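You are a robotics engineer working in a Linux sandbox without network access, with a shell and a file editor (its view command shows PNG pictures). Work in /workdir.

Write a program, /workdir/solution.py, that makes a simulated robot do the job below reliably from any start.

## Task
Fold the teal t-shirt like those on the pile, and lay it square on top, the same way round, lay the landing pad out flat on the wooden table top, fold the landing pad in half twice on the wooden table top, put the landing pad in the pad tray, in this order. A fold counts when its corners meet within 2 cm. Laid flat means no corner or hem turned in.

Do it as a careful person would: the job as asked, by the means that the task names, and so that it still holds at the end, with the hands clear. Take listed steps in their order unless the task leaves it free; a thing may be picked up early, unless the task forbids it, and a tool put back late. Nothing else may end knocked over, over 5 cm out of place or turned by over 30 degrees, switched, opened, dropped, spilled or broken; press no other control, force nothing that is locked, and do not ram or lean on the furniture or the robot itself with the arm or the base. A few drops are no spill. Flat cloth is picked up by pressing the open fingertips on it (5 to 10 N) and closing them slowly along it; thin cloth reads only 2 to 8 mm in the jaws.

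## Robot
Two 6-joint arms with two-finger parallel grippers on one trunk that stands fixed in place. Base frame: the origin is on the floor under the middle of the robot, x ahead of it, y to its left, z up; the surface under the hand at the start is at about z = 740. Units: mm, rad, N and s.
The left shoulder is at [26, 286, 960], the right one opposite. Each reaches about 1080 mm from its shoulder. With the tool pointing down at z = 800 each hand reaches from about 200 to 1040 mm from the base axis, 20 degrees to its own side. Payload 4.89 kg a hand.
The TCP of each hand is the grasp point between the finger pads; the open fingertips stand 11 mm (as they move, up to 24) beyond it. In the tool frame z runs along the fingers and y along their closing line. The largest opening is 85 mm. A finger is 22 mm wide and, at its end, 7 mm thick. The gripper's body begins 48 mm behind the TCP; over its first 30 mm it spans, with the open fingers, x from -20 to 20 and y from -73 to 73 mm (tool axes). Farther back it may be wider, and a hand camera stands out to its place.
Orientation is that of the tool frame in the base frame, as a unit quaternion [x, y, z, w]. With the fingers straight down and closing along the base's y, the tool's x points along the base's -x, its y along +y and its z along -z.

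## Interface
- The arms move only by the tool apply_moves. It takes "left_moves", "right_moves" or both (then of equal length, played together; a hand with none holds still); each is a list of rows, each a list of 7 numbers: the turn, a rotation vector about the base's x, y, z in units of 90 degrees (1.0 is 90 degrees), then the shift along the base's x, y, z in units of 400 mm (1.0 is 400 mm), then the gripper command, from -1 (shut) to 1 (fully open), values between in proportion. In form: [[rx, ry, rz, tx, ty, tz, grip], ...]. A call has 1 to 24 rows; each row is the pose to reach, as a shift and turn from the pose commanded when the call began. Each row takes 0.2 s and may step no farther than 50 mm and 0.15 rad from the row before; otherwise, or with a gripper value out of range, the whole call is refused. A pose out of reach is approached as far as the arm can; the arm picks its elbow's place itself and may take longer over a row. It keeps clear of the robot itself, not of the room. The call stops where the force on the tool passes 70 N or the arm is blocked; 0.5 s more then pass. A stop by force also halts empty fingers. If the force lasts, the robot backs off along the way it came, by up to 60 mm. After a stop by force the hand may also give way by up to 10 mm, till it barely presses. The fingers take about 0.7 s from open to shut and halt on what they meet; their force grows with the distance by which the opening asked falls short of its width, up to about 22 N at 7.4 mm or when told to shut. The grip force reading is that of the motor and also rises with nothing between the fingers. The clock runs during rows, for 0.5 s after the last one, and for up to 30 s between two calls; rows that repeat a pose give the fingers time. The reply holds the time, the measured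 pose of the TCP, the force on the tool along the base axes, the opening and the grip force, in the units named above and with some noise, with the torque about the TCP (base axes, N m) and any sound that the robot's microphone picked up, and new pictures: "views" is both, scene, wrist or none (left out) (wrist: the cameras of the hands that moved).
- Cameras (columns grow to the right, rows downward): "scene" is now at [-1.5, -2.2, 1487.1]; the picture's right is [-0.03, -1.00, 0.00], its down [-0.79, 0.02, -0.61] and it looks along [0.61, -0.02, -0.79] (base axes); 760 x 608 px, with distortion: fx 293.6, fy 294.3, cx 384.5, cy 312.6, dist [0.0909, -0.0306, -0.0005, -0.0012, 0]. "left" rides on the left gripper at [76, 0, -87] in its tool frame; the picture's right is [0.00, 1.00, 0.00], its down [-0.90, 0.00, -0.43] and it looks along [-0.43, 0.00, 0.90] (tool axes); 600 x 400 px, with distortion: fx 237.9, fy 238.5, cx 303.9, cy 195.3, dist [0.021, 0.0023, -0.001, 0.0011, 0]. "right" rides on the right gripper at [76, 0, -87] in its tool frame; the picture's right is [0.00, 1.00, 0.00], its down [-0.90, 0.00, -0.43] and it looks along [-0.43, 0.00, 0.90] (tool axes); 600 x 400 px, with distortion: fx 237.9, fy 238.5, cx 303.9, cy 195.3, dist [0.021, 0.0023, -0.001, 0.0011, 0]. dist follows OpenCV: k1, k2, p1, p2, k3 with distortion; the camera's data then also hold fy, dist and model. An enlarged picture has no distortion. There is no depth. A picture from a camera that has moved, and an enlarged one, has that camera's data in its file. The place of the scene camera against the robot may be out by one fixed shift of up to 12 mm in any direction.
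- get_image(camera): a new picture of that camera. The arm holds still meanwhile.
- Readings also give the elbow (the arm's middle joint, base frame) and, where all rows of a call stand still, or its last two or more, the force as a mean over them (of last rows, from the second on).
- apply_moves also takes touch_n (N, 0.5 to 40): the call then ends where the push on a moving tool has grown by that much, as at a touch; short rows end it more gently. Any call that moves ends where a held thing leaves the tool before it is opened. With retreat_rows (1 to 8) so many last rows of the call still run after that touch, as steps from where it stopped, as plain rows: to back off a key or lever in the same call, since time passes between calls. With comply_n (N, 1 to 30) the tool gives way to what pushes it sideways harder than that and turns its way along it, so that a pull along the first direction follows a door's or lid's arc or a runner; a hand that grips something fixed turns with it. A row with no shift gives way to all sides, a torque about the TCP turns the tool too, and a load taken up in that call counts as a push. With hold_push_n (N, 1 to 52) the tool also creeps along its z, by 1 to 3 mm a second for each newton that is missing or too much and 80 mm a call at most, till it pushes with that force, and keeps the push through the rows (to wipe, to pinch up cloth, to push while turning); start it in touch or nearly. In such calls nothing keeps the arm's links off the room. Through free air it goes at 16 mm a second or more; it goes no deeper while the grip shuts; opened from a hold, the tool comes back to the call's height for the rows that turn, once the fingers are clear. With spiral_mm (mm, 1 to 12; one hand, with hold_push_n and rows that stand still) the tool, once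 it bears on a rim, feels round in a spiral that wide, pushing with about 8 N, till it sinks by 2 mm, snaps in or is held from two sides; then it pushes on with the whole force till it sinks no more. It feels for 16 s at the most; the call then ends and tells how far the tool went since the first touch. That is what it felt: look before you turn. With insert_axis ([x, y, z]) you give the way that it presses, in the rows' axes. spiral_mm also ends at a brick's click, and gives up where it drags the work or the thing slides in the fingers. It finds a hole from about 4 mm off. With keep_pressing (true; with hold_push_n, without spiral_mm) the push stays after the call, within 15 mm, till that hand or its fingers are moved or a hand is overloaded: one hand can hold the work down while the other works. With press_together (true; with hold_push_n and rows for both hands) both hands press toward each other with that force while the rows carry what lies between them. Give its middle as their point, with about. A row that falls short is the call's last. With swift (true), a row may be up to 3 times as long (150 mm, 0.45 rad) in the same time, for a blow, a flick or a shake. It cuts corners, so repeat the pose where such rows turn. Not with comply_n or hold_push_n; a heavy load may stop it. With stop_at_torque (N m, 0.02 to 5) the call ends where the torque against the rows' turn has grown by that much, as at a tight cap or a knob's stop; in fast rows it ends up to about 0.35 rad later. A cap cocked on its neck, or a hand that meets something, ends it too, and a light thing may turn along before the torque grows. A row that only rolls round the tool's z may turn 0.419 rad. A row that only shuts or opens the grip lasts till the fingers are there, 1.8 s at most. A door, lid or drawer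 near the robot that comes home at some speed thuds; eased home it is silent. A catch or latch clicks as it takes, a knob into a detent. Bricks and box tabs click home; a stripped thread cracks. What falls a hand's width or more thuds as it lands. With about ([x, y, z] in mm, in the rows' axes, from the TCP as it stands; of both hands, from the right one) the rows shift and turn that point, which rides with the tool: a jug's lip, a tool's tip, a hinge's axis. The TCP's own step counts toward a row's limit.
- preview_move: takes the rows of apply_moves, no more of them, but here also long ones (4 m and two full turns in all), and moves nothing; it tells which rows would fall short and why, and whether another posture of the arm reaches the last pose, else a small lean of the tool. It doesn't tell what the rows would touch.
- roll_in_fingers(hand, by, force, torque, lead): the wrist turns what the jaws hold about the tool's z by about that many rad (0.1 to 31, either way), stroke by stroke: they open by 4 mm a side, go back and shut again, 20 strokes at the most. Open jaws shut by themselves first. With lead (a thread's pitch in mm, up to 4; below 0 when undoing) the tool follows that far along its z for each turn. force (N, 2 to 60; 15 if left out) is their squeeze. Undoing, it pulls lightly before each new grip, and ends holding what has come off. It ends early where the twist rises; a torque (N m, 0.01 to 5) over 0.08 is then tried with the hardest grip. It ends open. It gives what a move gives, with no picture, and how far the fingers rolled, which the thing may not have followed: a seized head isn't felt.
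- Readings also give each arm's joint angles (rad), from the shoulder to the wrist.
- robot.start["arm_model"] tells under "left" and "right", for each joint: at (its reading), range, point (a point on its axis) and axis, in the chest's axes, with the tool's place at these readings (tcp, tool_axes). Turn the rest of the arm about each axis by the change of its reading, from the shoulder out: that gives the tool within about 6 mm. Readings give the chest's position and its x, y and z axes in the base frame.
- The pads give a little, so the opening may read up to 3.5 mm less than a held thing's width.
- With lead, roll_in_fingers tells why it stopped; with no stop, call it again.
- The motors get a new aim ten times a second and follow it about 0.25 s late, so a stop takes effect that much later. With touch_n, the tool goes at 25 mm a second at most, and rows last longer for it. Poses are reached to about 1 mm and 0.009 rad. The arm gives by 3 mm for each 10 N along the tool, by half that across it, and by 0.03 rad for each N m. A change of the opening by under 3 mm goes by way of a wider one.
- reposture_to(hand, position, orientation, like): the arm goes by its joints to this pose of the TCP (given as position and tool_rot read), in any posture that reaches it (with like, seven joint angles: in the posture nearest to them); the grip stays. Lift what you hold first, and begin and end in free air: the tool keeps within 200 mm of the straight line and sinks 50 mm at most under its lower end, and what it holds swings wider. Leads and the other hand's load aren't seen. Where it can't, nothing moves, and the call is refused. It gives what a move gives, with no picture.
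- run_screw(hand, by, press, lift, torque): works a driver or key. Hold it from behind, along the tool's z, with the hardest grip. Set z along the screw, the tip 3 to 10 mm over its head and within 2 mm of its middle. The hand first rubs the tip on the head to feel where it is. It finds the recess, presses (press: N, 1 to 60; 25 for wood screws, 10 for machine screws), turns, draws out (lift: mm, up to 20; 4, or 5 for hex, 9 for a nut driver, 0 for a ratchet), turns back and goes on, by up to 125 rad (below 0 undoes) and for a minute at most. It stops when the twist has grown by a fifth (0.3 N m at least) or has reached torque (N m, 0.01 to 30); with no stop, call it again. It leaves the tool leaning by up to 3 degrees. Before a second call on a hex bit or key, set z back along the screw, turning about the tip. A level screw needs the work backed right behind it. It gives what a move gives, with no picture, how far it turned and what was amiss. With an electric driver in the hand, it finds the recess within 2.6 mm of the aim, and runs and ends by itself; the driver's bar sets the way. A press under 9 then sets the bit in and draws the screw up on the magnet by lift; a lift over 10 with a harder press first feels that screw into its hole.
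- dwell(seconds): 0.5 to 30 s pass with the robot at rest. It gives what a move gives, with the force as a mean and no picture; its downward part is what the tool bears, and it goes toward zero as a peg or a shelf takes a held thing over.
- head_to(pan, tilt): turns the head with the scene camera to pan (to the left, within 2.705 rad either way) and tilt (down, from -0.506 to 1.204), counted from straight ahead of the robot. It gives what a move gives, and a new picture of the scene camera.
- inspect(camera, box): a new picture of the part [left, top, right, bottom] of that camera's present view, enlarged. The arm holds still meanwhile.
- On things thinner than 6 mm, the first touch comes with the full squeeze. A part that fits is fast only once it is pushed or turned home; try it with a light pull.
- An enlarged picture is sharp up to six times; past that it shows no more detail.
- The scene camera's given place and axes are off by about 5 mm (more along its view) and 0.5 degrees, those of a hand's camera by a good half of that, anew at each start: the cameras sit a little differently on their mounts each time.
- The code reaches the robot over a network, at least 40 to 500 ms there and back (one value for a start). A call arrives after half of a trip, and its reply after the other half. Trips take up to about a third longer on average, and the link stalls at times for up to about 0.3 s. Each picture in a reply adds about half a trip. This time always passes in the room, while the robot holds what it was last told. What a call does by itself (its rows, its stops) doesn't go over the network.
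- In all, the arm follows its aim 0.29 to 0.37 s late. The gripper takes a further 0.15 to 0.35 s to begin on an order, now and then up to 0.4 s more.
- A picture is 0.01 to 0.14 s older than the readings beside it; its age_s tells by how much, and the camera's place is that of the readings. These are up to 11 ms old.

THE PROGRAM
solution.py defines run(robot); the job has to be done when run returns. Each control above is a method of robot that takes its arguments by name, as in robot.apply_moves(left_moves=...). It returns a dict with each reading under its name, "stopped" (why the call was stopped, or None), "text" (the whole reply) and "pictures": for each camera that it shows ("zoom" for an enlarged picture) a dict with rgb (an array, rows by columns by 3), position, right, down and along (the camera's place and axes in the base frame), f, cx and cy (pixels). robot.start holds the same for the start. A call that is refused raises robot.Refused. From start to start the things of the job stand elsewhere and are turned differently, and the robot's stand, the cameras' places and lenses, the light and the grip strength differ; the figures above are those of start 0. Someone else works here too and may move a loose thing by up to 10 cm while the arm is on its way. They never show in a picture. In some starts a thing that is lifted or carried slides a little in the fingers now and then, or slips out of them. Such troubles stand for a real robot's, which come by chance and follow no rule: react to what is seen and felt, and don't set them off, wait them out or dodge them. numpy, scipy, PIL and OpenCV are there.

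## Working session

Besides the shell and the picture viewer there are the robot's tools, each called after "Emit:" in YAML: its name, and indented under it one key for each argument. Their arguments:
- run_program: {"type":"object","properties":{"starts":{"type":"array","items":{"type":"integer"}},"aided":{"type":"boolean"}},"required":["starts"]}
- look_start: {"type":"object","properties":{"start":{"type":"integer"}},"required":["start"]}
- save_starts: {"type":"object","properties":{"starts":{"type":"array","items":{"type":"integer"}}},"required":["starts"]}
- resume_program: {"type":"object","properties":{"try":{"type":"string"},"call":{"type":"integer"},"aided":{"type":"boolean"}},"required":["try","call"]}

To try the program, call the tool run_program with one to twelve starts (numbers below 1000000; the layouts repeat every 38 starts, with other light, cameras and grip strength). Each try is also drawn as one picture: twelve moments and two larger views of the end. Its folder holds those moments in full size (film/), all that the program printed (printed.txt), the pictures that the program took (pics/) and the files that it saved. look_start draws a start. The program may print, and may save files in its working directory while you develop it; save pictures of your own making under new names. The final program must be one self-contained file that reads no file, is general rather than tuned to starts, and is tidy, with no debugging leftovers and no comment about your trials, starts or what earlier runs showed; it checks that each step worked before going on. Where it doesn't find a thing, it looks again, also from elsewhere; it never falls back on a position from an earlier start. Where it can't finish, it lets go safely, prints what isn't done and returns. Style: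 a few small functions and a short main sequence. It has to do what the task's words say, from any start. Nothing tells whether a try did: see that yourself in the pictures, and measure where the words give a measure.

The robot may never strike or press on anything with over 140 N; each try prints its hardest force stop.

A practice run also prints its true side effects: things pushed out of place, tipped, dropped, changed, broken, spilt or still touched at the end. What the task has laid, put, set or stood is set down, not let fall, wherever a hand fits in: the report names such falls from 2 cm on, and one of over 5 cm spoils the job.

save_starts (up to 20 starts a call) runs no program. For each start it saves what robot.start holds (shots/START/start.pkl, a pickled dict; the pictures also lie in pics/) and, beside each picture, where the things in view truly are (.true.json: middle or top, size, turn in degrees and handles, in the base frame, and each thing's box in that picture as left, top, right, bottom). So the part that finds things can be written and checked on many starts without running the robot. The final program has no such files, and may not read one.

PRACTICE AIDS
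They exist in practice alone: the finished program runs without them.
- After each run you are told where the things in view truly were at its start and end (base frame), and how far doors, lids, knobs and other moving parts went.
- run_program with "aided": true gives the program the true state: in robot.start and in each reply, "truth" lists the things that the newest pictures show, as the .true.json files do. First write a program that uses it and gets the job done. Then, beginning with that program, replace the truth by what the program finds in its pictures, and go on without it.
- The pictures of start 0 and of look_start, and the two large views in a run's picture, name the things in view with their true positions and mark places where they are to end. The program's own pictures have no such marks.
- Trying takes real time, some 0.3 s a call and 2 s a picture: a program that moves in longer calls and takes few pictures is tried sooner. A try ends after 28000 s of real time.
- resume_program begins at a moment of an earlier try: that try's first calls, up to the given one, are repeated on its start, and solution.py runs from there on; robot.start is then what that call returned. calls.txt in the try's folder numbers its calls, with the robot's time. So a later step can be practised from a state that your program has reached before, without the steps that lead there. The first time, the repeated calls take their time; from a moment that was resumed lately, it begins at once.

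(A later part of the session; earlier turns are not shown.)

View /workdir/my/m.png

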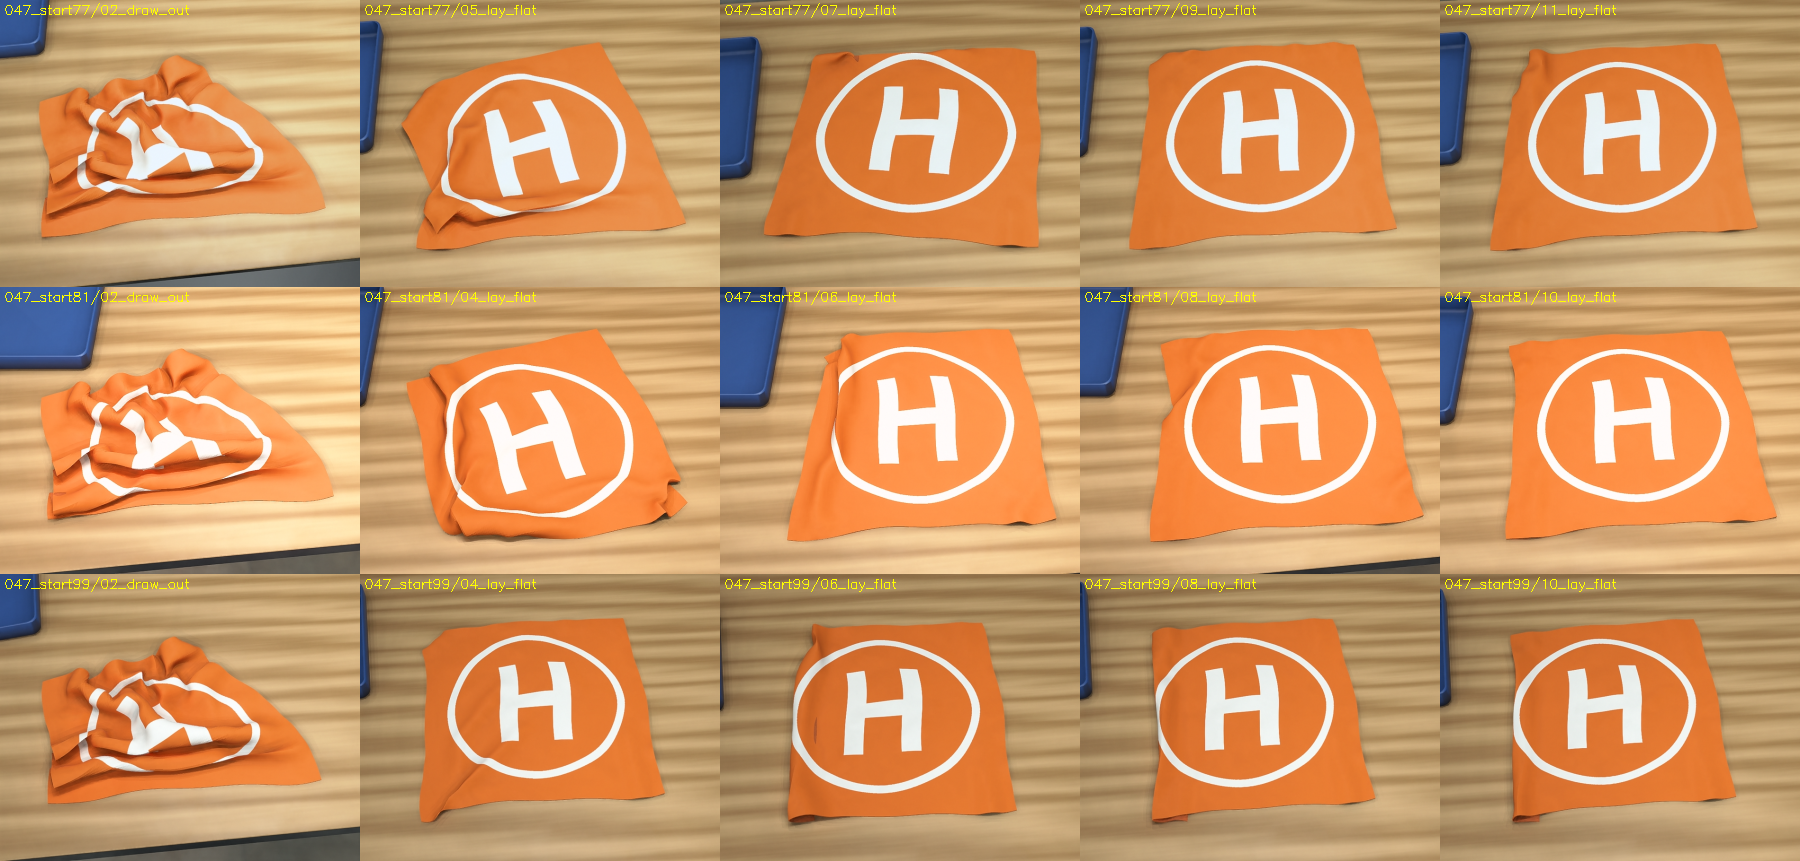

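```bash
cd /workdir && ls && wc -l src/* && cat src/00_head* src/10_arms* src/20_eye*
```

```text
__pycache__
dev
my
old
pics
runs
shots
solution.py
src
start0
tools
  108 src/00_head.py
  172 src/10_arms.py
  157 src/20_eye.py
  142 src/30_cloth.py
   71 src/40_shirt.py
  112 src/50_flat.py
  111 src/60_fold.py
   32 src/70_job.py
  905 total
"""Folds the t-shirt onto the pile; lays the landing pad out, folds it twice and puts it in its tray.

Every fold is made alike: two hands pinch the cloth on the fold line, lift it till it hangs, and lay it down again.
"""
import itertools

import cv2
import numpy as np
from scipy import ndimage
from scipy.optimize import least_squares
from scipy.spatial.transform import Rotation as Rot

HANDS = ("left", "right")
SIDE = {"left": 1, "right": -1}
SHOULDER = {hand: np.array([60.0, 420.0 * side, 960.0]) for hand, side in SIDE.items()}
UP = np.array([0.0, 0.0, 1.0])
QUARTER = np.pi / 2
TABLE = 740.0               # height of the table top
TIP = 24.0                  # shut fingertips beyond the TCP
REACH = 803.0               # usable stretch from shoulder to wrist
PAD_SIDE = 380.0
PILE_TOP = 42.0
TRAY_RIM = 35.0
TRAY_FLOOR = 4.0
MEET = 20.0                 # corners this close count as meeting


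class Failed(Exception):
    """A step did not work out."""


def require(condition, otherwise):
    if not condition:
        raise Failed(otherwise)


# ---------------------------------------------------------------- geometry

def unit(angle):
    return np.array([np.cos(angle), np.sin(angle)])


def heading(v):
    return float(np.arctan2(v[1], v[0]))


def wrap(angle, period=2 * np.pi):
    return (angle + period / 2) % period - period / 2


def area(outline):
    return cv2.contourArea(np.float32(outline))


def hull(outline):
    return cv2.convexHull(np.float32(outline))[:, 0]


def depth(outline, point):
    """How far the point lies inside the outline."""
    return cv2.pointPolygonTest(np.float32(outline), (float(point[0]), float(point[1])), True)


def evenly(outline, step=3.0):
    ring = np.vstack([outline, outline[:1]])
    way = np.r_[0, np.cumsum(np.linalg.norm(np.diff(ring, axis=0), axis=1))]
    return np.stack([np.interp(np.arange(0, way[-1] + 1e-6, step), way, axis) for axis in ring.T], 1)


class Frame:
    """A rectangle on the table: u runs along its angle, v to the left of that."""

    def __init__(self, centre, angle, size=(0, 0)):
        self.centre, self.angle, self.size = np.array(centre, float), angle, np.array(size, float)
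        self.axes = np.array([unit(angle), unit(angle + QUARTER)])

    @classmethod
    def fitted(cls, outline, near):
        """The rectangle that follows an outline's sides, with u the direction closest to `near`."""
        chords = (outline - np.roll(outline, 12, 0)) @ [1, 1j]
        axes = cls((0, 0), near + wrap(np.angle((chords ** 4).sum()) / 4 - near, QUARTER))
        low, high = np.percentile(axes.local(outline), [5, 95], axis=0)
        return cls(axes.at(*(low + high) / 2), axes.angle, high - low)

    def at(self, u, v=0.0):
        return self.centre + (u, v) @ self.axes

    def local(self, points):
        return (points - self.centre) @ self.axes.T

    def turned(self, quarters):
        return Frame(self.centre, self.angle + quarters * QUARTER, np.roll(self.size, quarters))

    def lengthwise(self):
        """The same rectangle with u along its long side, away from the robot."""
        return self.turned(-1 if self.angle > 0 else 1) if self.size[1] > 1.4 * self.size[0] else self

    def edges(self, outline, u):
        """The v of the outline's left and right edge at u."""
        local = self.local(outline)
        off = np.abs(local[:, 0] - u)
        across = local[off < off.min() + 5, 1]
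        return np.array([across.max(), across.min()])

    def rim(self):
        return evenly(self.centre + np.array([(1, 1), (-1, 1), (-1, -1), (1, -1)]) * self.size / 2 @ self.axes, 24)


# ---------------------------------------------------------------- arms

def pose(xy, height, yaw=0.0, lean=(0, 0), opening=0.0):
    """Fingertips at xy and height over the table; the wrist leans toward `lean` (rad)."""
    return np.array([xy[0], xy[1], height, yaw, lean[0], lean[1], opening], float)


def moved(p, by=(0, 0, 0), opening=None):
    return np.r_[p[:3] + by, p[3:6], p[6] if opening is None else opening]


def shortfall(opening):
    """How far open fingertips stay short of shut ones."""
    return 13 * (opening / 85) ** 2.3


def rotation(p):
    return Rot.from_rotvec([-p[5], p[4], 0]) * Rot.from_quat([-np.sin(p[3] / 2), np.cos(p[3] / 2), 0, 0])


def tcp(p):
    return p[:3] + TABLE * UP - rotation(p).apply(TIP * UP)


def arm_shape(hand, p):
    """The arm's stretch, its pan angle and balls (x, y, z, radius) that cover its links."""
    tx, ty, tz = rotation(p).as_matrix().T
    base = SHOULDER[hand]
    tip = p[:3] + TABLE * UP
    wrist = tip - 266 * tz
    span = max(np.hypot(*(wrist - base)[:2]), 135)
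    pan = heading(wrist - base) + SIDE[hand] * np.arcsin(134 / span)
    out, left = np.r_[unit(pan), 0], np.r_[unit(pan + np.pi / 2), 0]
    inward = -SIDE[hand] * left
    link = np.cross(tz, left)
    link /= np.linalg.norm(link)
    knuckle = wrist - 100 * link
    far, high = (knuckle - base) @ out, (knuckle - base)[2]
    stretch = np.hypot(far, high)
    rise = np.arctan2(high, far) + np.arccos(np.clip((stretch ** 2 + 425 ** 2 - 392 ** 2) / (850 * stretch), -1, 1))
    elbow = base + 425 * (np.cos(rise) * out + np.sin(rise) * UP)
    rods = [(base - 120 * UP, base, 70, 3), (base, base + 150 * inward, 90, 3),
            (base + 138 * inward, elbow + 138 * inward, 64, 9), (elbow, elbow + 150 * inward, 98, 3),
            (elbow, knuckle - 127 * inward, 44, 9), (knuckle - 145 * inward, knuckle, 44, 4),
            (knuckle - 20 * link, wrist, 44, 4), (wrist - 20 * tz, tip - 110 * tz, 44, 5),
            (tip - 90 * tz - 42 * ty, tip - 90 * tz + 42 * ty, 26, 3),
            (tip - 115 * tz + 50 * tx, tip - 115 * tz + 80 * tx, 25, 2), (tip - 50 * tz, tip - 12 * tz, 18, 2)]
    balls = [np.c_[np.linspace(a, b, n), np.full(n, r)] for a, b, r, n in rods]
    return stretch, pan, np.vstack(balls)


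def reaching(hand, p):
    """The pose, leaned toward the shoulder as far as it takes to reach it."""
    home = SHOULDER[hand][:2] - p[:2]
    p = p.copy()
    for _ in range(40):
        if arm_shape(hand, p)[0] <= REACH:
            break
        p[4:6] += 0.03 * home / np.linalg.norm(home)
    return p


def arm_gap(step):
    a, b = (arm_shape(h, step[h])[2] for h in HANDS)
    return (np.linalg.norm(a[:, None, :3] - b[None, :, :3], axis=2) - a[:, None, 3] - b[None, :, 3]).min()


def eased(step, gap=15):
    """The step, with the wrists leaned so that the arms reach it and keep apart."""
    for lean in np.arange(0, 0.5, 0.04):
        poses = {h: reaching(h, p + pose((0, 0), 0, 0, (0, SIDE[h] * lean))) for h, p in step.items()}
        if len(poses) < 2 or arm_gap(poses) > gap:
            break
    return poses


def straight(start, end, pace):
    """The rows from one step to another."""
    change = {h: end[h] - start[h] for h in start}
    n = int(max(max(np.linalg.norm(d[:3]) / pace, np.linalg.norm(d[3:6]) / 0.11) for d in change.values())) + 1
    return [{h: start[h] + change[h] * (i + 1) / n for h in start} for i in range(n)]


def feasible(step, spare=70):
    """Whether the two arms can take these poses with little leaning."""
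    for hand, p in step.items():
        stretch, pan, balls = arm_shape(hand, p)
        cramped = np.linalg.norm(p[:2] - SHOULDER[hand][:2]) < 308 or (balls[3:-7] @ (0, 0, 1, -1)).min() < TABLE + 30
        if cramped or stretch > REACH + spare + 0.2 * p[2] or abs(p[3] - pan) > 3:
            return False
    return arm_gap({h: reaching(h, p) for h, p in step.items()}) > 15


class Arms:
    """Moves the hands through poses, each step given as {hand: pose}."""

    def __init__(self, robot):
        self.robot, self.state, self.laden = robot, robot.start, {}
        self.grip = {h: self.opening(h) if self.opening(h) > 18 else 0.0 for h in HANDS}

    def opening(self, hand):
        return self.state[hand + "_opening"]

    def at(self, hand):
        rot = Rot.from_quat(self.state[hand + "_tool_rot"])
        back = -rot.apply(UP)
        lean = back[:2] / np.sinc(np.arccos(min(back[2], 1.0)) / np.pi)
        ahead = (Rot.from_rotvec([lean[1], -lean[0], 0]) * rot).apply([-1, 0, 0])
        tip = np.array(self.state[hand + "_position"]) - TIP * back
        pan = -SIDE[hand] * self.state[hand + "_joint angles"][0]
        return pose(tip, tip[2] - TABLE, pan + wrap(heading(ahead) - pan), lean, self.grip[hand])

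    def play(self, rows, **options):
        moves = {}
        for h in rows[0]:
            now = self.at(h)
            moves[h + "_moves"] = [np.r_[(rotation(r[h]) * rotation(now).inv()).as_rotvec() / (np.pi / 2),
                                         (tcp(r[h]) - tcp(now)) / 400,
                                         np.clip(r[h][6] / 42.5 - 1, -1, 1)].tolist() for r in rows]
        self.state = self.robot.apply_moves(**moves, **options)
        self.grip.update({h: p[6] for h, p in rows[-1].items()})

    def go(self, *steps, pace=42):
        """Runs through the steps at `pace` mm a row, and goes on if cloth slips from a hand."""
        rows = [{h: self.at(h) for h in steps[0]}]
        for step in steps:
            way = straight(rows[-1], eased(step), pace)
            if len(step) == 2 and min(map(arm_gap, way)) < 10:
                way = straight(rows[-1], eased(min(way, key=arm_gap), 30), pace)
                way += straight(way[-1], eased(step), pace)
            rows += way
        del rows[0]
        while rows:
            self.play(rows[:24])
            misses = [max(np.linalg.norm((self.at(h) - p)[:6] * np.repeat([1, 150], 3)) for h, p in row.items())
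                      for row in rows[:24]]
            if "left the tool" in (self.state["stopped"] or ""):
                return self.go(*rows[np.argmin(misses):], pace=pace + 1)
            require(not self.state["stopped"] and misses[-1] < 16, "an arm was held up")
            rows = rows[24:]

    def park(self, aside=0):
        """Takes the hands out of the head camera's view."""
        self.put_down()
        risen = {h: pose(p, max(p[2], 150), p[3]) for h, p in zip(HANDS, map(self.at, HANDS))}
        parked = {"left": pose((560 - aside, 580 + aside), 300), "right": pose((560 - aside, -680 - aside / 2), 300)}
        if any(np.linalg.norm(risen[h][:3] - parked[h][:3]) > 10 for h in HANDS):
            self.go(risen, parked)

    def holding(self, hands):
        return all(self.opening(h) > 0.8 for h in hands)

    def tension(self):
        """The pull of what is stretched between the hands."""
        pull = np.subtract(self.state["right_wrist_force"], self.state["left_wrist_force"])
        return pull[:2] @ unit(heading(self.at("left") - self.at("right"))) / 2

    def let_go(self, opening):
        opened = {h: moved(self.at(h), opening=opening) for h in self.laden}
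        self.laden = {}
        self.play([opened])
        self.go({h: moved(p, -rotation(p).apply(40 * UP)) for h, p in opened.items()}, pace=15)

    def put_down(self):
        """Takes whatever the hands hold back to where it lay, lowers it till they touch, and lets go."""
        if self.laden:
            self.go({h: np.r_[p[:2], self.at(h)[2], p[3:6], 0] for h, p in self.laden.items()})
            now = {h: self.at(h) for h in self.laden}
            self.play(straight(now, {h: moved(p, min(15 - p[2], 0) * UP) for h, p in now.items()}, 20), touch_n=4)
            self.let_go(50)


# ---------------------------------------------------------------- pictures

# log(red / green) and log(blue / green), counted from those of the wood
TINTS = {"wood": (0, 0), "face": (0.43, -0.49), "back": (0.43, -0.17), "grey": (-0.22, 0.35),
         "teal": (-0.8, 0.42), "blue": (-0.69, 0.9), "joint": (-0.58, 0.57)}
COLOURS = {"t-shirt": ["teal"], "pad": ["face", "back"], "tray": ["blue"]}


def project(cam, points):
    seen = (np.asarray(points, float) - cam["position"]) @ np.c_[cam["right"], cam["down"], cam["along"]]
    flat = seen[..., :2] / np.maximum(seen[..., 2:], 1)
    k1, k2 = cam.get("dist", (0, 0))[:2]
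    r2 = np.minimum((flat ** 2).sum(-1, keepdims=True), 2)
    return flat * (1 + k1 * r2 + k2 * r2 ** 2) * cam["f"] + (cam["cx"], cam["cy"])


def raised(xy, height):
    xy = np.atleast_2d(xy)
    return np.c_[xy, np.full(len(xy), TABLE + height)]


def corrected(cam, error):
    turn = Rot.from_rotvec(error[3:])
    return {**cam, "position": cam["position"] + error[:3], **{k: turn.apply(cam[k]) for k in ("right", "down", "along")}}


def morph(mask, how, size):
    return cv2.morphologyEx(np.uint8(mask), how, cv2.getStructuringElement(cv2.MORPH_ELLIPSE, (size | 1, size | 1)))


class View:
    """An undistorted picture with its pixels sorted by colour."""

    def __init__(self, cam):
        self.cam = cam
        self.logs = np.log(cv2.GaussianBlur(np.float32(cam["rgb"]), (0, 0), 1) + 4)
        tint = self.logs[..., ::2] - self.logs[..., 1:2]
        wood = np.abs(tint - (0.24, -0.39)).max(-1) < 0.16
        tint -= np.median(tint[wood], 0) if wood.any() else (0.24, -0.39)
        self.light = self.logs[..., 1] - np.median(self.logs[wood | ~wood.any(), 1])
        self.kind = np.argmin([np.linalg.norm(tint - t, axis=-1) for t in TINTS.values()], 0)
        self.kind[self.mask("wood") & (self.light < -0.9)] = list(TINTS).index("grey")

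    def mask(self, *tints):
        return np.isin(self.kind, [list(TINTS).index(t) for t in tints])

    def share(self, tints, places, height=0):
        """The part of these places on the table that shows one of the tints."""
        pixels = project(self.cam, raised(places, height))
        return ndimage.map_coordinates(np.float32(self.mask(*tints)), pixels.T[::-1], order=0).mean()

    def on_plane(self, pixels, height):
        c = self.cam
        flat = (np.atleast_2d(pixels) - (c["cx"], c["cy"])) / c["f"]
        rays = flat @ [c["right"], c["down"]] + c["along"]
        return c["position"][:2] + rays[:, :2] * (TABLE + height - c["position"][2]) / np.minimum(rays[:, 2:], -0.05)

    def traced(self, mask, height, least):
        """The outlines in mm of a mask's patches of at least that area, the largest first."""
        found = sorted(cv2.findContours(mask, cv2.RETR_EXTERNAL, cv2.CHAIN_APPROX_NONE)[0], key=cv2.contourArea)
        outlines = [self.on_plane(c[:, 0], height) for c in found[::-1]]
        return [evenly(o) for o in outlines if area(o) > least and np.linalg.norm(o.mean(0)) < 1400]

    def outlines(self, tints, height, least=12000):
        """The outlines of the patches of these tints with their white print."""
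        mask = morph(self.mask(*tints), cv2.MORPH_OPEN, 3)
        white = self.mask("grey") & (self.light > 0) & morph(mask, cv2.MORPH_DILATE, int(self.cam["f"] / 22))
        if "face" in tints:
            mask = morph(mask | morph(white, cv2.MORPH_OPEN, 3), cv2.MORPH_CLOSE, 7)
        return self.traced(mask, height, least)

    def layers(self, height):
        """The outlines of the stretches of the pad's face that no edge crosses."""
        light = self.logs[..., :2].mean(-1)
        edges = ndimage.gaussian_gradient_magnitude(light - ndimage.gaussian_filter(light, 4), 1) > 6 / self.cam["f"]
        return self.traced(morph(self.mask("face") & ~edges, cv2.MORPH_OPEN, 7), height, 300)


class Eye:
    """Finds things on the table in enlarged pictures."""

    def __init__(self, robot, arms):
        self.robot, self.arms, self.error, self.pan = robot, arms, np.zeros(6), None

    def turn(self, pan):
        if pan != self.pan:
            self.pan, self.scene = pan, self.robot.head_to(pan=pan - 0.1, tilt=0.92)["pictures"]["scene"]

    def look(self, places=None, height=0):
        size = np.array(self.scene["rgb"].shape[1::-1])
        box = np.r_[0, 0, size]
        if places is not None:
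            pixels = project(self.scene, raised(places, height))
            low = np.clip(pixels.min(0) - 25, 0, size - 60)
            box = np.r_[low, np.clip(pixels.max(0) + 25, low + 60, size)]
        zoom = self.robot.inspect(camera="scene", box=box.astype(int).tolist())["pictures"]["zoom"]
        return View(corrected(zoom, self.error))

    def from_hand(self, hand, box=(0, 0, 600, 400)):
        return View(self.robot.inspect(camera=hand, box=list(box))["pictures"]["zoom"])

    def find(self, thing, height, near=None):
        """The outline of a thing: the patch of its colour that is nearest to a place, or else the largest."""
        for aside, pan in ((0, 0), (200, 0), (200, 0.45), (200, -0.45)):
            self.arms.park(aside)
            self.turn(pan)
            patches = self.look().outlines(COLOURS[thing], height)
            patches = [o for o in patches if near is None or depth(o, near) > -90]
            if not patches:
                continue
            rough = patches[0] if near is None else max(patches, key=lambda o: depth(o, near))
            self.view = self.look(rough, height)
            patches = [o for o in self.view.outlines(COLOURS[thing], height) if depth(hull(o), rough.mean(0)) > 0]
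            if patches:
                return patches[0]
        raise Failed(f"the {thing} is nowhere to be seen")

    def confirm(self, outline, height):
        """Makes sure that no bare table shows where a thing was seen."""
        inward = outline.mean(0) - outline
        inside = outline + 10 * inward / np.linalg.norm(inward, axis=1, keepdims=True)
        inside = [p for p in inside if depth(outline, p) > 5]
        require(self.look(outline, height).share(["wood"], inside, height) < 0.11, "something has been moved")

    def fingertip(self, p):
        """The camera, the end of the dark fingers at pose p, and the pixel where it shows."""
        view = self.look(Frame(p[:2], 0, (120, 120)).rim(), p[2])
        end = p[:3] + TABLE * UP + rotation(p).apply([11, 0, -7])
        at, back = project(view.cam, [end, end - rotation(p).apply(UP)])
        steps = np.array([at - back, (at - back)[::-1] * (-1, 1)])
        light = view.logs.max(-1)
        pixels = np.stack(np.indices(light.shape)[::-1], -1)
        ahead, aside = np.moveaxis((pixels - at) @ np.linalg.inv(steps), -1, 0)
        near = (np.abs(aside) < 45) & (np.abs(ahead + 10) < 45)
        dark = (light < np.percentile(light[near], 3) + 0.4) & ~view.mask("teal", "blue")
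        dark = near & (morph(dark, cv2.MORPH_OPEN, 7) > 0)
        if not dark.any():
            return None
        last = np.percentile(ahead[dark], 99.5)
        middle = np.percentile(aside[dark & (ahead > last - 10)], [3, 97]).mean()
        return view.cam, end, at + (last, middle) @ steps

    def calibrate(self):
        """Finds how the head camera sits on its mount, from where it sees the fingertips."""
        self.turn(0)
        sights = []
        for spots in (((720, 200), (720, -400)), ((470, 130), (520, -330)), ((480, -80), (740, -240))):
            self.arms.go({h: pose(xy, 90, heading(xy), 0.45 * unit(heading(xy))) for h, xy in zip(HANDS, spots)})
            sights += filter(None, (self.fingertip(self.arms.at(h)) for h in HANDS))
        scale = np.repeat([8, 0.008], 3)

        def misfit(e):
            return np.concatenate([e] + [(project(corrected(c, e * scale), p) - seen) * 1000 / c["f"] for c, p, seen in sights])
        rough = least_squares(misfit, np.zeros(6), loss="soft_l1").x
        self.error += least_squares(misfit, rough, loss="cauchy", f_scale=2).x * scale
```

```bash
cd /workdir && cat src/30_cloth* src/40_shirt*
```

```text
# ---------------------------------------------------------------- handling cloth

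# Ways to lay hanging cloth down: (u, height, lean along u, v) of the hands, in the frame that the cloth is to fill
SIDES_UNDER = [(120, 345, 0, 0), (-75, 151, 0, 0), (70, 14, 0.6, 0)]
HEM_UNDER = [(130, 205, 0, 0), (120, 195, 0, 0), (-95, 25, -0.6, 0)]
SPREAD = [(-220, 460, 0, 0), (-215, 350, 0, 0), (119, 45, 0, 0), (159, 12, 0, 0)]
DOUBLED = [(-150, 210, 0, 25), (-85, 160, 0, 25), (-10, 85, 0.3, 13), (75, 11, 0.6, 0)]
QUARTERED = np.multiply(DOUBLED, (1, 1, 1, 0))
# Ways to draw a pack into its place: (u, height) of the hand, counted from where it belongs
ONTO_PILE = [(-110, PILE_TOP + 58), (-22, PILE_TOP + 52), (-2, PILE_TOP + 20)]
INTO_TRAY = [(-136, TRAY_RIM + 37), (-41, TRAY_RIM + 10), (14, 12)]
# Turns of the two hands that make their jaws close along u, or across it
CLOSING = (0, 0, 0.33, 0.67, 1, 1, 1)
ALONG, ACROSS = (-QUARTER, QUARTER), (0, 0)


def abreast(frame, half, u, height, lean=0.0, v=0.0, turns=ALONG, opening=0.0, tilts=None):
    """Both hands side by side in a frame; unless their tilts to the left are given, they lean apart if they are close."""
    tilts = tilts or np.interp(half, (90, 130), (0.2, 0)) * abs(np.sin(turns[0])) * np.array([1, -1])
    return {h: pose(frame.at(u, v + SIDE[h] * half), height, frame.angle + turn, (lean, tilt) @ frame.axes, opening)
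            for h, turn, tilt in zip(HANDS, turns, tilts)}


def between(left, right):
    """The frame and the half distance of two hands at these places."""
    return Frame((left + right) / 2, wrap(heading(left - right) - QUARTER)), np.linalg.norm(left - right) / 2


class Bench:
    """The robot at its table."""

    def __init__(self, robot):
        self.arms = Arms(robot)
        self.eye = Eye(robot, self.arms)
        self.table, self.seen, self.pinched = None, {}, []

    def find(self, thing, height, near=None):
        self.seen[thing] = self.eye.find(thing, height, near)
        return self.seen[thing]

    def room(self, thing, wishes, steps):
        """The frame nearest to one of the wishes that is free for a thing and lets the arms run steps(frame)."""
        others = [hull(o) for name, o in self.seen.items() if name != thing]
        shifts = itertools.product(range(-300, 301, 30), range(-510, 511, 30), range(-300, 301, 75))
        for margin, (x, y, turn), wish in itertools.product((25, 0), sorted(shifts, key=np.linalg.norm), wishes):
            frame = Frame(wish.centre + (x, y), wish.angle + turn / 500, wish.size)
            if (all(depth(self.table, p) > margin and all(depth(o, p) < -10 - margin for o in others) for p in frame.rim())
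                    and all(map(feasible, steps(frame)))):
                return frame
        raise Failed(f"there is no room for the {thing}")

    def approach(self, thing, grips):
        """Brings the hands over their places, and makes sure that the thing is still there."""
        self.arms.go(*({h: moved(p, z * UP) for h, p in grips.items()} for z in (130, 65)))
        self.eye.confirm(self.seen[thing], min(p[2] for p in grips.values()))

    def pinch(self, grips, toward=None, push=7.5):
        """Presses the open fingers on the cloth and shuts them; a finger on the side `toward` stays in its place."""
        arms = self.arms
        self.pinched = [p[:2] for p in grips.values()]
        arms.go({h: moved(p, rotation(p).apply(shortfall(p[6]) * UP)) for h, p in grips.items()}, pace=25)
        now = arms.laden = {h: arms.at(h) for h in grips}
        shut = {h: moved(p, opening=0) for h, p in now.items()}
        for h, p in now.items() if toward is not None else ():
            jaws = unit(p[3] + QUARTER)
            shut[h][:2] += np.sign((toward - p[:2]) @ jaws) * (p[6] / 2 - 3) * jaws
        arms.play([{h: p + part * (shut[h] - p) for h, p in now.items()}
                   for part in ((0, 0, 1, 1) if toward is None else CLOSING)], hold_push_n=push)
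        arms.play([{h: moved(arms.at(h), 1.5 * UP) for h in grips}] * 3)
        require(arms.holding(grips), "a pinch missed the cloth")

    def unpinch(self, opening, height):
        """Sets the fingertips on the table and opens them along it, which takes the pleat out."""
        now = {h: self.arms.at(h) for h in self.arms.laden}
        self.arms.go(*({h: moved(p, (height - shortfall(o) - p[2]) * UP, o) for h, p in now.items()}
                       for o in (0, 0, opening / 2, opening, opening + 10)), pace=8)
        self.arms.let_go(opening + 10)

    def wipe(self, thing, start, end, push=6):
        """Presses shut fingers on the cloth and slides it along the table."""
        self.approach(thing, start)
        self.arms.go(start, pace=25)
        start, end = eased(start), eased(end)
        self.arms.play([{h: p + (end[h] - p) * part for h, p in start.items()}
                        for part in np.r_[0, 0, np.linspace(0, 1, 14)]], hold_push_n=push)
        self.arms.go({h: moved(self.arms.at(h), 50 * UP) for h in end})

    def take(self, thing, left, right, height=2, turns=ALONG, slack=15):
        """Pinches cloth at two places, raises it a little and draws it taut."""
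        frame, half = between(left, right)
        inward = 21 if turns == ACROSS else 0
        grips = abreast(frame, half, 0, height, turns=turns, opening=48)
        self.approach(thing, grips)
        self.pinch(grips, frame.centre if inward else None)
        self.tauten(frame, half - inward, slack, turns=turns)

    def tauten(self, frame, half, slack, pull=2, **stance):
        """Raises what both hands hold a little and moves them apart till it pulls."""
        for half in np.arange(half, half + slack + 1, 3 if slack < 20 else 6):
            self.arms.go(*[abreast(frame, half, 0, 60, **stance)] * 4)
            require(self.arms.holding(HANDS), "the cloth slipped out")
            if self.arms.tension() > pull:
                break

    def lay(self, thing, wishes, way, tilts=None):
        """Lifts what both hands hold till it hangs, and lays it down near one of the wishes."""
        here, half = between(*(self.arms.at(h)[:2] for h in HANDS))
        half -= max(self.arms.tension() - 4, 0) / 1.5
        stance = {"turns": [self.arms.at(h)[3] - here.angle for h in HANDS], "tilts": tilts}

        def steps(frame):
            return [abreast(frame, half, *point, **stance) for point in way]
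        frame = self.room(thing, wishes, lambda f: steps(f) + [abreast(f.lengthwise(), f.size.min() / 2 - 20, 0, 0)])
        first, *rest = steps(frame)
        halfway = Frame((3 * here.centre + frame.at(way[0][0])) / 4, (3 * here.angle + frame.angle) / 4)
        self.arms.go(abreast(halfway, half, 0, way[0][1], **stance), *[first] * 5, pace=28)
        self.arms.go(*rest, pace=18 if way[0][1] < 300 else 22)
        self.pinched = [p[:2] for p in rest[-1].values()]
        return frame

    def smooth_out(self, ahead):
        """Undoes the pleats of two pinches: the fingers open on the table while the hands move apart."""
        frame, half = between(*(self.arms.at(h)[:2] for h in HANDS))
        self.arms.go(abreast(frame, half, 0, 2, turns=ACROSS), pace=10)
        self.arms.play([eased(abreast(frame, half + 27 * part, ahead * u, 2 - 4 * part ** 2, turns=ACROSS, opening=54 * part))
                        for part, u in zip((0, 0, 0.2, 0.4, 0.6, 0.8, 1, 1, 1, 1), (0,) * 7 + (7, 14, 21))], hold_push_n=5)
        self.arms.let_go(54)

    def tow(self, hand, pack, goal, onto, way):
        """Draws the folded cloth that a hand holds from the frame `pack` up into the frame `goal`."""
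        held = self.arms.at(hand)

        def at(frame, ahead, height):
            return {hand: pose(frame.at(*pack.local(held[:2]) + (ahead, 0)), height, held[3] + frame.angle - pack.angle)}
        run_up = np.clip(-goal.local(pack.centre)[0] - 40, 140, 240)
        self.arms.go(at(pack, 5, held[2] + 47), at(goal, -run_up, way[0][1]), pace=18)
        require(self.arms.holding([hand]), "the cloth slipped out")
        self.eye.confirm(self.seen[onto], 20)
        self.arms.go(*(at(goal, *point) for point in way), pace=16)
        self.arms.let_go(30)


# ---------------------------------------------------------------- the t-shirt

def survey(bench):
    bench.eye.calibrate()
    bench.arms.park()
    wood = bench.eye.look().outlines(["wood"], 0)
    require(wood, "the table is nowhere to be seen")
    bench.table = hull(np.vstack(wood))
    bench.find("tray", TRAY_RIM - 10)
    bench.find("pad", 2)
    bench.find("t-shirt", 3)
    return find_pile(bench, PILE_TOP - 8)


def find_pile(bench, height):
    """The frame of what tops the pile, as the right hand's camera sees it from above."""
    def seen_from(place):
        bench.arms.go({"right": pose(place + (25, 0), 290, 0, (0.1, 0), 85)})
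        patches = bench.eye.from_hand("right").outlines(COLOURS["t-shirt"], height)
        return [o for o in patches if "t-shirt" not in bench.seen or depth(bench.seen["t-shirt"], o.mean(0)) < -40]
    for place in np.array([(520, -650), (600, -400), (650, -100)]):
        for rough in seen_from(place):
            for outline in seen_from(rough.mean(0)):
                if depth(outline, rough.mean(0)) > 0:
                    bench.seen["pile"] = outline
                    return Frame.fitted(outline, 0)
    raise Failed("the pile is nowhere to be seen")


def fold_sides(bench, pile):
    """Lifts the shirt by its left fold line and lays it down with both sides underneath."""
    outline = bench.find("t-shirt", 3)
    shirt = Frame.fitted(outline, pile.angle)
    hem = -shirt.size[0] / 2
    line = shirt.edges(outline, hem + 100).mean() + 0.45 * pile.size[1]
    shoulder, hem = shirt.turned(-1).edges(outline, -line)
    bench.take("t-shirt", shirt.at(hem + 16, line), shirt.at(shoulder - 18, line), 4, (-QUARTER, -QUARTER))
    wish = Frame(shirt.at(30, -40), 0.87, (pile.size[1], shoulder - hem))
    laid = bench.lay("t-shirt", [wish], SIDES_UNDER)
    bench.arms.let_go(26)
    strip = Frame.fitted(bench.find("t-shirt", 10, laid.centre), laid.angle - QUARTER)
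    require(abs(strip.size[1] - pile.size[1]) < 45 and strip.size[0] > 1.7 * pile.size[0], "the shirt's sides are not folded")
    return strip


def fold_across(bench, strip, pile):
    """Lifts the strip by its middle and lays it beside the pile, the hem under the neck."""
    outline = bench.find("t-shirt", 10, strip.centre)
    strip = Frame.fitted(outline, strip.angle)
    left, right = strip.edges(outline, 0)
    bench.take("t-shirt", strip.at(0, left - 20), strip.at(0, right + 20), 8, slack=0)
    laid = bench.lay("t-shirt", [Frame(pile.at(0, 340), pile.angle, pile.size)], HEM_UNDER)
    bench.arms.let_go(26)
    pack = Frame.fitted(bench.find("t-shirt", 16, laid.centre), laid.angle)
    require(np.abs(pack.size - pile.size).max() < 45, "the shirt is not folded across")
    return pack


def stack(bench, pack):
    pack = Frame.fitted(bench.find("t-shirt", 16, pack.centre), pack.angle)
    pile = find_pile(bench, PILE_TOP - 8)
    grip = {"right": pose(pack.at(0, 38 - pack.size[1] / 2), 14, pack.angle, opening=56)}
    bench.approach("t-shirt", grip)
    bench.pinch(grip)
    bench.tow("right", pack.turned(-1), pile.turned(-1), "pile", ONTO_PILE)
    del bench.seen["t-shirt"]
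    bench.arms.park()
    top = find_pile(bench, PILE_TOP + 16)
    require(np.linalg.norm(top.centre - pile.centre) < 30 and (top.size < pile.size + 45).all(), "the shirt is not square on the pile")
```

```bash
cd /workdir && cat src/50_flat* src/60_fold* src/70_job*; cat tools/build.sh
```

```text
# ---------------------------------------------------------------- laying the landing pad out

def corners(outline):
    """The outline's pointed corners: their tips, their inward directions and how far they are from square."""
    before, after = (np.roll(outline, k, 0) - outline for k in (10, -10))
    sense = np.sign(cv2.contourArea(np.float32(outline), True))
    angles = np.angle((before @ [1, 1j]) / (after @ [1, 1j])) * sense % (2 * np.pi)
    tips = np.flatnonzero((angles == ndimage.minimum_filter1d(angles, 21, mode="wrap")) & (angles < 2.4))
    return [(outline[i], unit(heading(before[i] + after[i])), abs(angles[i] - QUARTER)) for i in tips]


def farthest(outline, angle):
    return outline[np.argmax(outline @ unit(angle))]


def printed(bench, outline, place):
    """The part of the pad around a place that shows white print."""
    around = [p for p in place + np.mgrid[-100:101:5, -100:101:5].reshape(2, -1).T if depth(outline, p) > 5]
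    return bench.eye.view.share(["grey"], around, 4)


def in_the_clear(bench, place):
    return depth(bench.table, place) > 25 and depth(bench.seen["tray"], place) < -50


def open_space(bench):
    return bench.room("pad", [Frame((560, -30), 0, (PAD_SIDE + 20, PAD_SIDE + 20))], lambda frame: [])


def draw_in(bench, outline):
    """Slides the pad by its leading part toward the open table, holding the tray down if the two touch."""
    way = heading(open_space(bench).centre - outline.mean(0))
    place = farthest(outline, way)
    place = place + 50 * unit(heading(outline.mean(0) - place))
    tray, holding = bench.seen["tray"], {}
    if max(depth(tray, p) for p in outline) > -25:
        holding = {"left": pose(tray.mean(0) + 70 * unit(heading(outline.mean(0) - tray.mean(0))), TRAY_FLOOR + 2)}
    hand = "left" if place[1] > 0 and not holding else "right"
    bench.wipe("pad", {**holding, hand: pose(place, 3)}, {**holding, hand: pose(place + 130 * unit(way), 3)}, 10)


def draw_out(bench, outline):
    """Opens a gathered pad by sliding its two near corners apart, as standing folds may hide the far ones."""
    line, half = between(*(farthest(outline, a) - 20 * unit(a) for a in (1.5 * QUARTER, 2.5 * QUARTER)))

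    def apart(frame):
        return [abreast(frame, PAD_SIDE / 2 - 12, 0, 3, turns=ACROSS)]
    goal = bench.room("pad", [Frame(line.at(10, -120), line.angle, (40, PAD_SIDE))], apart)
    bench.wipe("pad", abreast(line, half, 0, 3, turns=ACROSS), *apart(goal), 5)


def corner_grips(bench, outline):
    """Places to pinch at the two corners that most likely end one edge and have not been pleated."""
    choices = []
    outer = [corner for corner in corners(outline) if depth(hull(outline), corner[0]) < 5]
    for (left, into_left, odd_left), (right, into_right, odd_right) in itertools.permutations(outer, 2):
        frame, half = between(left, right)
        grips = [left + 22 * into_left - 22 * frame.axes[1], right + 22 * into_right + 22 * frame.axes[1]]
        line, apart = between(*grips)
        if 70 < half < 210 and abs(frame.angle) < 1 and all(feasible(abreast(line, apart - w, 0, 0, turns=ACROSS), 0) for w in (0, 20)):
            body = frame.local(outline)[:, 0]
            pleats = sum(np.linalg.norm(p - q) < 70 for p in grips for q in bench.pinched)
            cramped = sum(not in_the_clear(bench, p) for p in grips)
            flaws = 40 * (odd_left + odd_right + abs(frame.angle) + cramped) + 100 * pleats + 20 * (body.mean() > 0)
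            choices.append((2 * half - 2 * min(body.max(), -body.min()) - flaws, grips))
    return max(choices, key=lambda choice: choice[0])[1] if choices else []


def hang_out(bench):
    """Lifts the pad by two corners and lays it down face up."""
    outline = bench.find("pad", 2)
    grips = corner_grips(bench, outline)
    if not (grips and all(in_the_clear(bench, p) for p in grips)):
        draw_in(bench, outline)
        raise Failed("the pad's corners were not free")
    line, half = between(*grips)
    face_up = printed(bench, outline, outline.mean(0)) > 0.03
    ahead = 1 if (line.local(outline.mean(0))[0] < 0) == face_up else -1
    bench.take("pad", *grips, turns=ACROSS, slack=0.7 * PAD_SIDE - half)
    laid = bench.lay("pad", [Frame((560, -30), 0, (PAD_SIDE + 20, PAD_SIDE + 20))], np.multiply(SPREAD, (ahead, 1, 1, 1)))
    bench.smooth_out(ahead)
    return laid


def lay_flat(bench):
    bench.find("tray", TRAY_RIM - 10)
    outline = bench.find("pad", 2)
    if area(outline) < 0.45 * PAD_SIDE ** 2:
        draw_out(bench, outline)
    laid = attempt(4, hang_out, bench)
    outline = bench.find("pad", 2)
    flat = Frame.fitted(outline, laid.angle)
    rim = Frame(flat.centre, flat.angle, (PAD_SIDE, PAD_SIDE)).rim()
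    require(min(depth(outline, p) for p in rim) > -20 and area(outline) > 0.95 * PAD_SIDE ** 2, "the pad does not lie flat")
    return flat


def shake_out(bench):
    """Lifts the pad by the top layer of one of its own corners, far from the print, till all folds fall open."""
    outline = bench.find("pad", 4)
    free = [corner for corner in corners(outline) if in_the_clear(bench, corner[0] + 42 * corner[1])]
    require(free, "the pad's corners are not free")
    tip, inward, _ = min(free, key=lambda corner: printed(bench, outline, corner[0]) + 0.03 * corner[2])
    grip = {"left": pose(tip + 42 * inward, 4, wrap(heading(inward), np.pi), opening=46)}
    bench.approach("pad", grip)
    bench.pinch(grip)
    space = open_space(bench)
    bench.arms.go({"left": moved(grip["left"], 250 * UP, 0)}, {"left": pose(space.at(-120, 170), 580, -0.8)}, pace=30)
    bench.arms.go({"left": pose(space.at(-130, 150), 470, -0.8)}, {"left": pose(space.at(160, -160), 20, -0.8)}, pace=22)
    bench.unpinch(46, 3)


# ---------------------------------------------------------------- folding the landing pad

def corner_stack(bench, stack, floor):
    """The top layer's corner and the corners that show beside it, in the frame `stack`, whose u points out of the pad."""
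    bench.arms.go({"left": pose(stack.at(-35), 80, wrap(stack.angle - np.pi), opening=60)}, pace=30)
    view = bench.eye.from_hand("left", (200, 70, 410, 228))
    layers, whole = view.layers(floor + 5), view.outlines(COLOURS["pad"], floor + 2, 500)
    require(layers and whole, "the pad's corners are not where they were")
    top = stack.local(farthest(layers[0], stack.angle)) + (2, 0)
    tips = [stack.local(tip) for tip, inward, _ in corners(evenly(whole[0], 0.6)) if inward @ stack.axes[0] < -0.6]
    return top, [tip for tip in tips if np.linalg.norm(tip - top) > 5 and tip[0] > -30]


def even_corners(bench, angle, floor=0, enough=13):
    """Shifts the top layer till the corners that lie at this angle from the pad's middle meet."""
    stack = Frame(farthest(bench.find("pad", floor + 3), angle), angle)
    yaw = wrap(angle - np.pi)
    bench.arms.go({"left": pose(stack.at(-35), 140, yaw, opening=60)})
    for shifts in range(5):
        top, others = corner_stack(bench, stack, floor)
        apart = max(np.linalg.norm(a - b) for a in others + [top] for b in others + [top])
        shift = np.mean(others or [top], 0) - (4, 0) - top
        require(apart < 55, "the pad's corners are far apart")
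        if apart < enough or np.linalg.norm(shift) < 6 or shifts == 4:
            return apart
        bench.pinch({"left": pose(stack.at(*top - (42, 0)), floor + 8, yaw, opening=44)}, push=5)
        bench.arms.go(*({"left": pose(stack.at(*top - (42, 0) + part * shift), floor + 18, yaw)} for part in (0, 0.7)), pace=8)
        bench.unpinch(44, floor + 7)


def fold_once(bench, flat):
    """Lifts the pad by its middle, lays it down doubled and rolls the fold flat at both ends."""
    outline = bench.find("pad", 2)
    flat = Frame.fitted(outline, flat.angle)
    left, right = flat.edges(outline, 0)
    bench.take("pad", flat.at(-5, left - 17), flat.at(1, right + 17))
    laid = bench.lay("pad", [Frame((545, 10), -0.7, (PAD_SIDE / 2, PAD_SIDE))], DOUBLED)
    bench.arms.let_go(26)
    half = Frame.fitted(bench.find("pad", 5), laid.angle)
    fold = half.size[0] / 2
    bench.arms.go(abreast(half, 150, fold - 35, 120), abreast(half, 150, fold - 35, 6), pace=30)
    bench.arms.go(abreast(half, 150, fold + 5, 6), abreast(half, 150, fold + 15, 50), pace=6)
    return Frame.fitted(bench.find("pad", 5), laid.angle)


def take_doubled(bench, half, tries):
    """Pinches the doubled pad across its middle, the left hand where the lower layer shows beside the upper one."""
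    arms, lean = bench.arms, 0.12
    outline = bench.find("pad", 5)
    frame = Frame.fitted(outline, half.angle + QUARTER)
    left, right = frame.edges(outline, 0)
    edge = Frame(frame.at(next(tries), left), frame.angle)
    arms.go(*({"left": pose(edge.at(0, v), z, frame.angle - QUARTER, lean * frame.axes[1], 56)} for v, z in ((-11, 130), (-31, 60))))
    view = bench.eye.from_hand("left")
    places = [edge.at(u, v) for u in range(-35, 36, 5) for v in np.arange(-50, 30, 0.5)]
    lower, upper = (80 * view.share(tints, places, 2) - 50 for tints in (["face", "back", "grey"], ["face", "grey"]))
    require(abs(lower) < 15, "something has been moved")
    on_edge = pose(edge.at(0, min(upper + 8, lower - 3) + HEEL - 11), 3, frame.angle - QUARTER, lean * frame.axes[1], 56)
    line, apart = between(on_edge[:2], frame.at(0, right + 6))
    grips = {**abreast(line, apart, 0, 4, opening=56), "left": on_edge}
    bench.approach("pad", grips)
    bench.pinch(grips)
    lifted = {h: moved(p, 14 * UP, 0) for h, p in grips.items()}
    arms.go(*[lifted] * 3, pace=12)
    if arms.opening("left") < 3.3 or not arms.holding(HANDS):
        arms.go({**lifted, "left": moved(lifted["left"], np.r_[min(lower - upper - 13, 0) * frame.axes[1], 0])})
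        bench.unpinch(56, 4)
        raise Failed("a layer of the pad was missed")
    bench.tauten(line, apart, 18, 3, tilts=TILTS)


def fold_again(bench, half):
    """Folds the doubled pad and lays it before the tray, the new fold toward it."""
    tray = Frame.fitted(bench.find("tray", TRAY_RIM - 10), QUARTER / 2)
    attempt(6, take_doubled, bench, half, itertools.cycle((0, 3, -2)))
    wishes = [Frame(side.at(-310), side.angle, (PAD_SIDE / 2, PAD_SIDE / 2)) for side in map(tray.turned, (-1, 0, 1))]
    laid = bench.lay("pad", wishes, QUARTERED, TILTS)
    bench.arms.let_go(26)
    return Frame.fitted(bench.find("pad", 10), laid.angle)


def fold_pad(bench, first):
    if not next(first, False):
        attempt(3, shake_out, bench)
    half = attempt(3, fold_once, bench, attempt(4, lay_flat, bench))
    require(np.abs(half.size - (PAD_SIDE / 2, PAD_SIDE)).max() < 25, "the first fold came out askew")
    for turn in (1.5, 2.5):
        require(attempt(3, even_corners, bench, half.angle + turn * QUARTER, 0, 19) < MEET, "the first fold's corners do not meet")
    pack = fold_again(bench, half)
    require(np.abs(pack.size - PAD_SIDE / 2).max() < 28, "the second fold came out askew")
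    require(attempt(3, even_corners, bench, pack.angle + 1.5 * QUARTER) < MEET, "the second fold's corners do not meet")
    return pack


def put_in_tray(bench, pack):
    outline = bench.find("pad", 10)
    pack = Frame.fitted(outline, pack.angle)
    tray = Frame.fitted(bench.find("tray", TRAY_RIM - 10), heading(bench.seen["tray"].mean(0) - pack.at(-200)))
    fold = pack.turned(-1).edges(outline, -14)[0]
    grip = {"left": pose(pack.at(fold - 10, 14), 8, wrap(pack.angle + QUARTER - 0.3, np.pi) + 0.3, opening=52)}
    bench.approach("pad", grip)
    bench.pinch(grip, pack.centre)
    bench.tow("left", pack, Frame(tray.at(0, -10), tray.angle), "tray", INTO_TRAY)
    require((np.abs(tray.local(bench.find("pad", 14))) < tray.size / 2 - 5).all(), "the pad is not inside the tray")
    return tray


HEEL = 3
TILTS = (-0.5, -0.7)


# ---------------------------------------------------------------- the job

def attempt(tries, step, bench, *known):
    """Repeats a step till it works; after a failure the hands first set down what they hold."""
    for left in reversed(range(tries)):
        try:
            return step(bench, *known)
        except (Failed, bench.arms.robot.Refused) as why:
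            print(f"{step.__name__}: {why}")
            bench.arms.put_down()
            require(left, why)


def run(robot):
    bench = Bench(robot)
    to_do = ["fold the t-shirt", "lay it on the pile", "lay out and fold the landing pad", "put it in the tray"]
    try:
        pile = attempt(2, survey, bench)
        strip = attempt(3, fold_sides, bench, pile)
        shirt = attempt(3, fold_across, bench, strip, pile)
        to_do.pop(0)
        attempt(3, stack, bench, shirt)
        to_do.pop(0)
        pad = attempt(4, fold_pad, bench, iter([True]))
        to_do.pop(0)
        tray = attempt(3, put_in_tray, bench, pad)
        apart = attempt(3, even_corners, bench, tray.angle + 1.5 * QUARTER, TRAY_FLOOR)
        bench.arms.park()
        require(apart < MEET, "the corners do not meet in the tray")
        print("The job is done.")
    except (Failed, robot.Refused) as why:
        print(f"Gave up, as {why}. Not done: {', '.join(to_do)}.")
#!/bin/sh
cd /workdir && cat src/*.py "$@" > solution.py && python3 -m py_compile solution.py && wc -l solution.py
```

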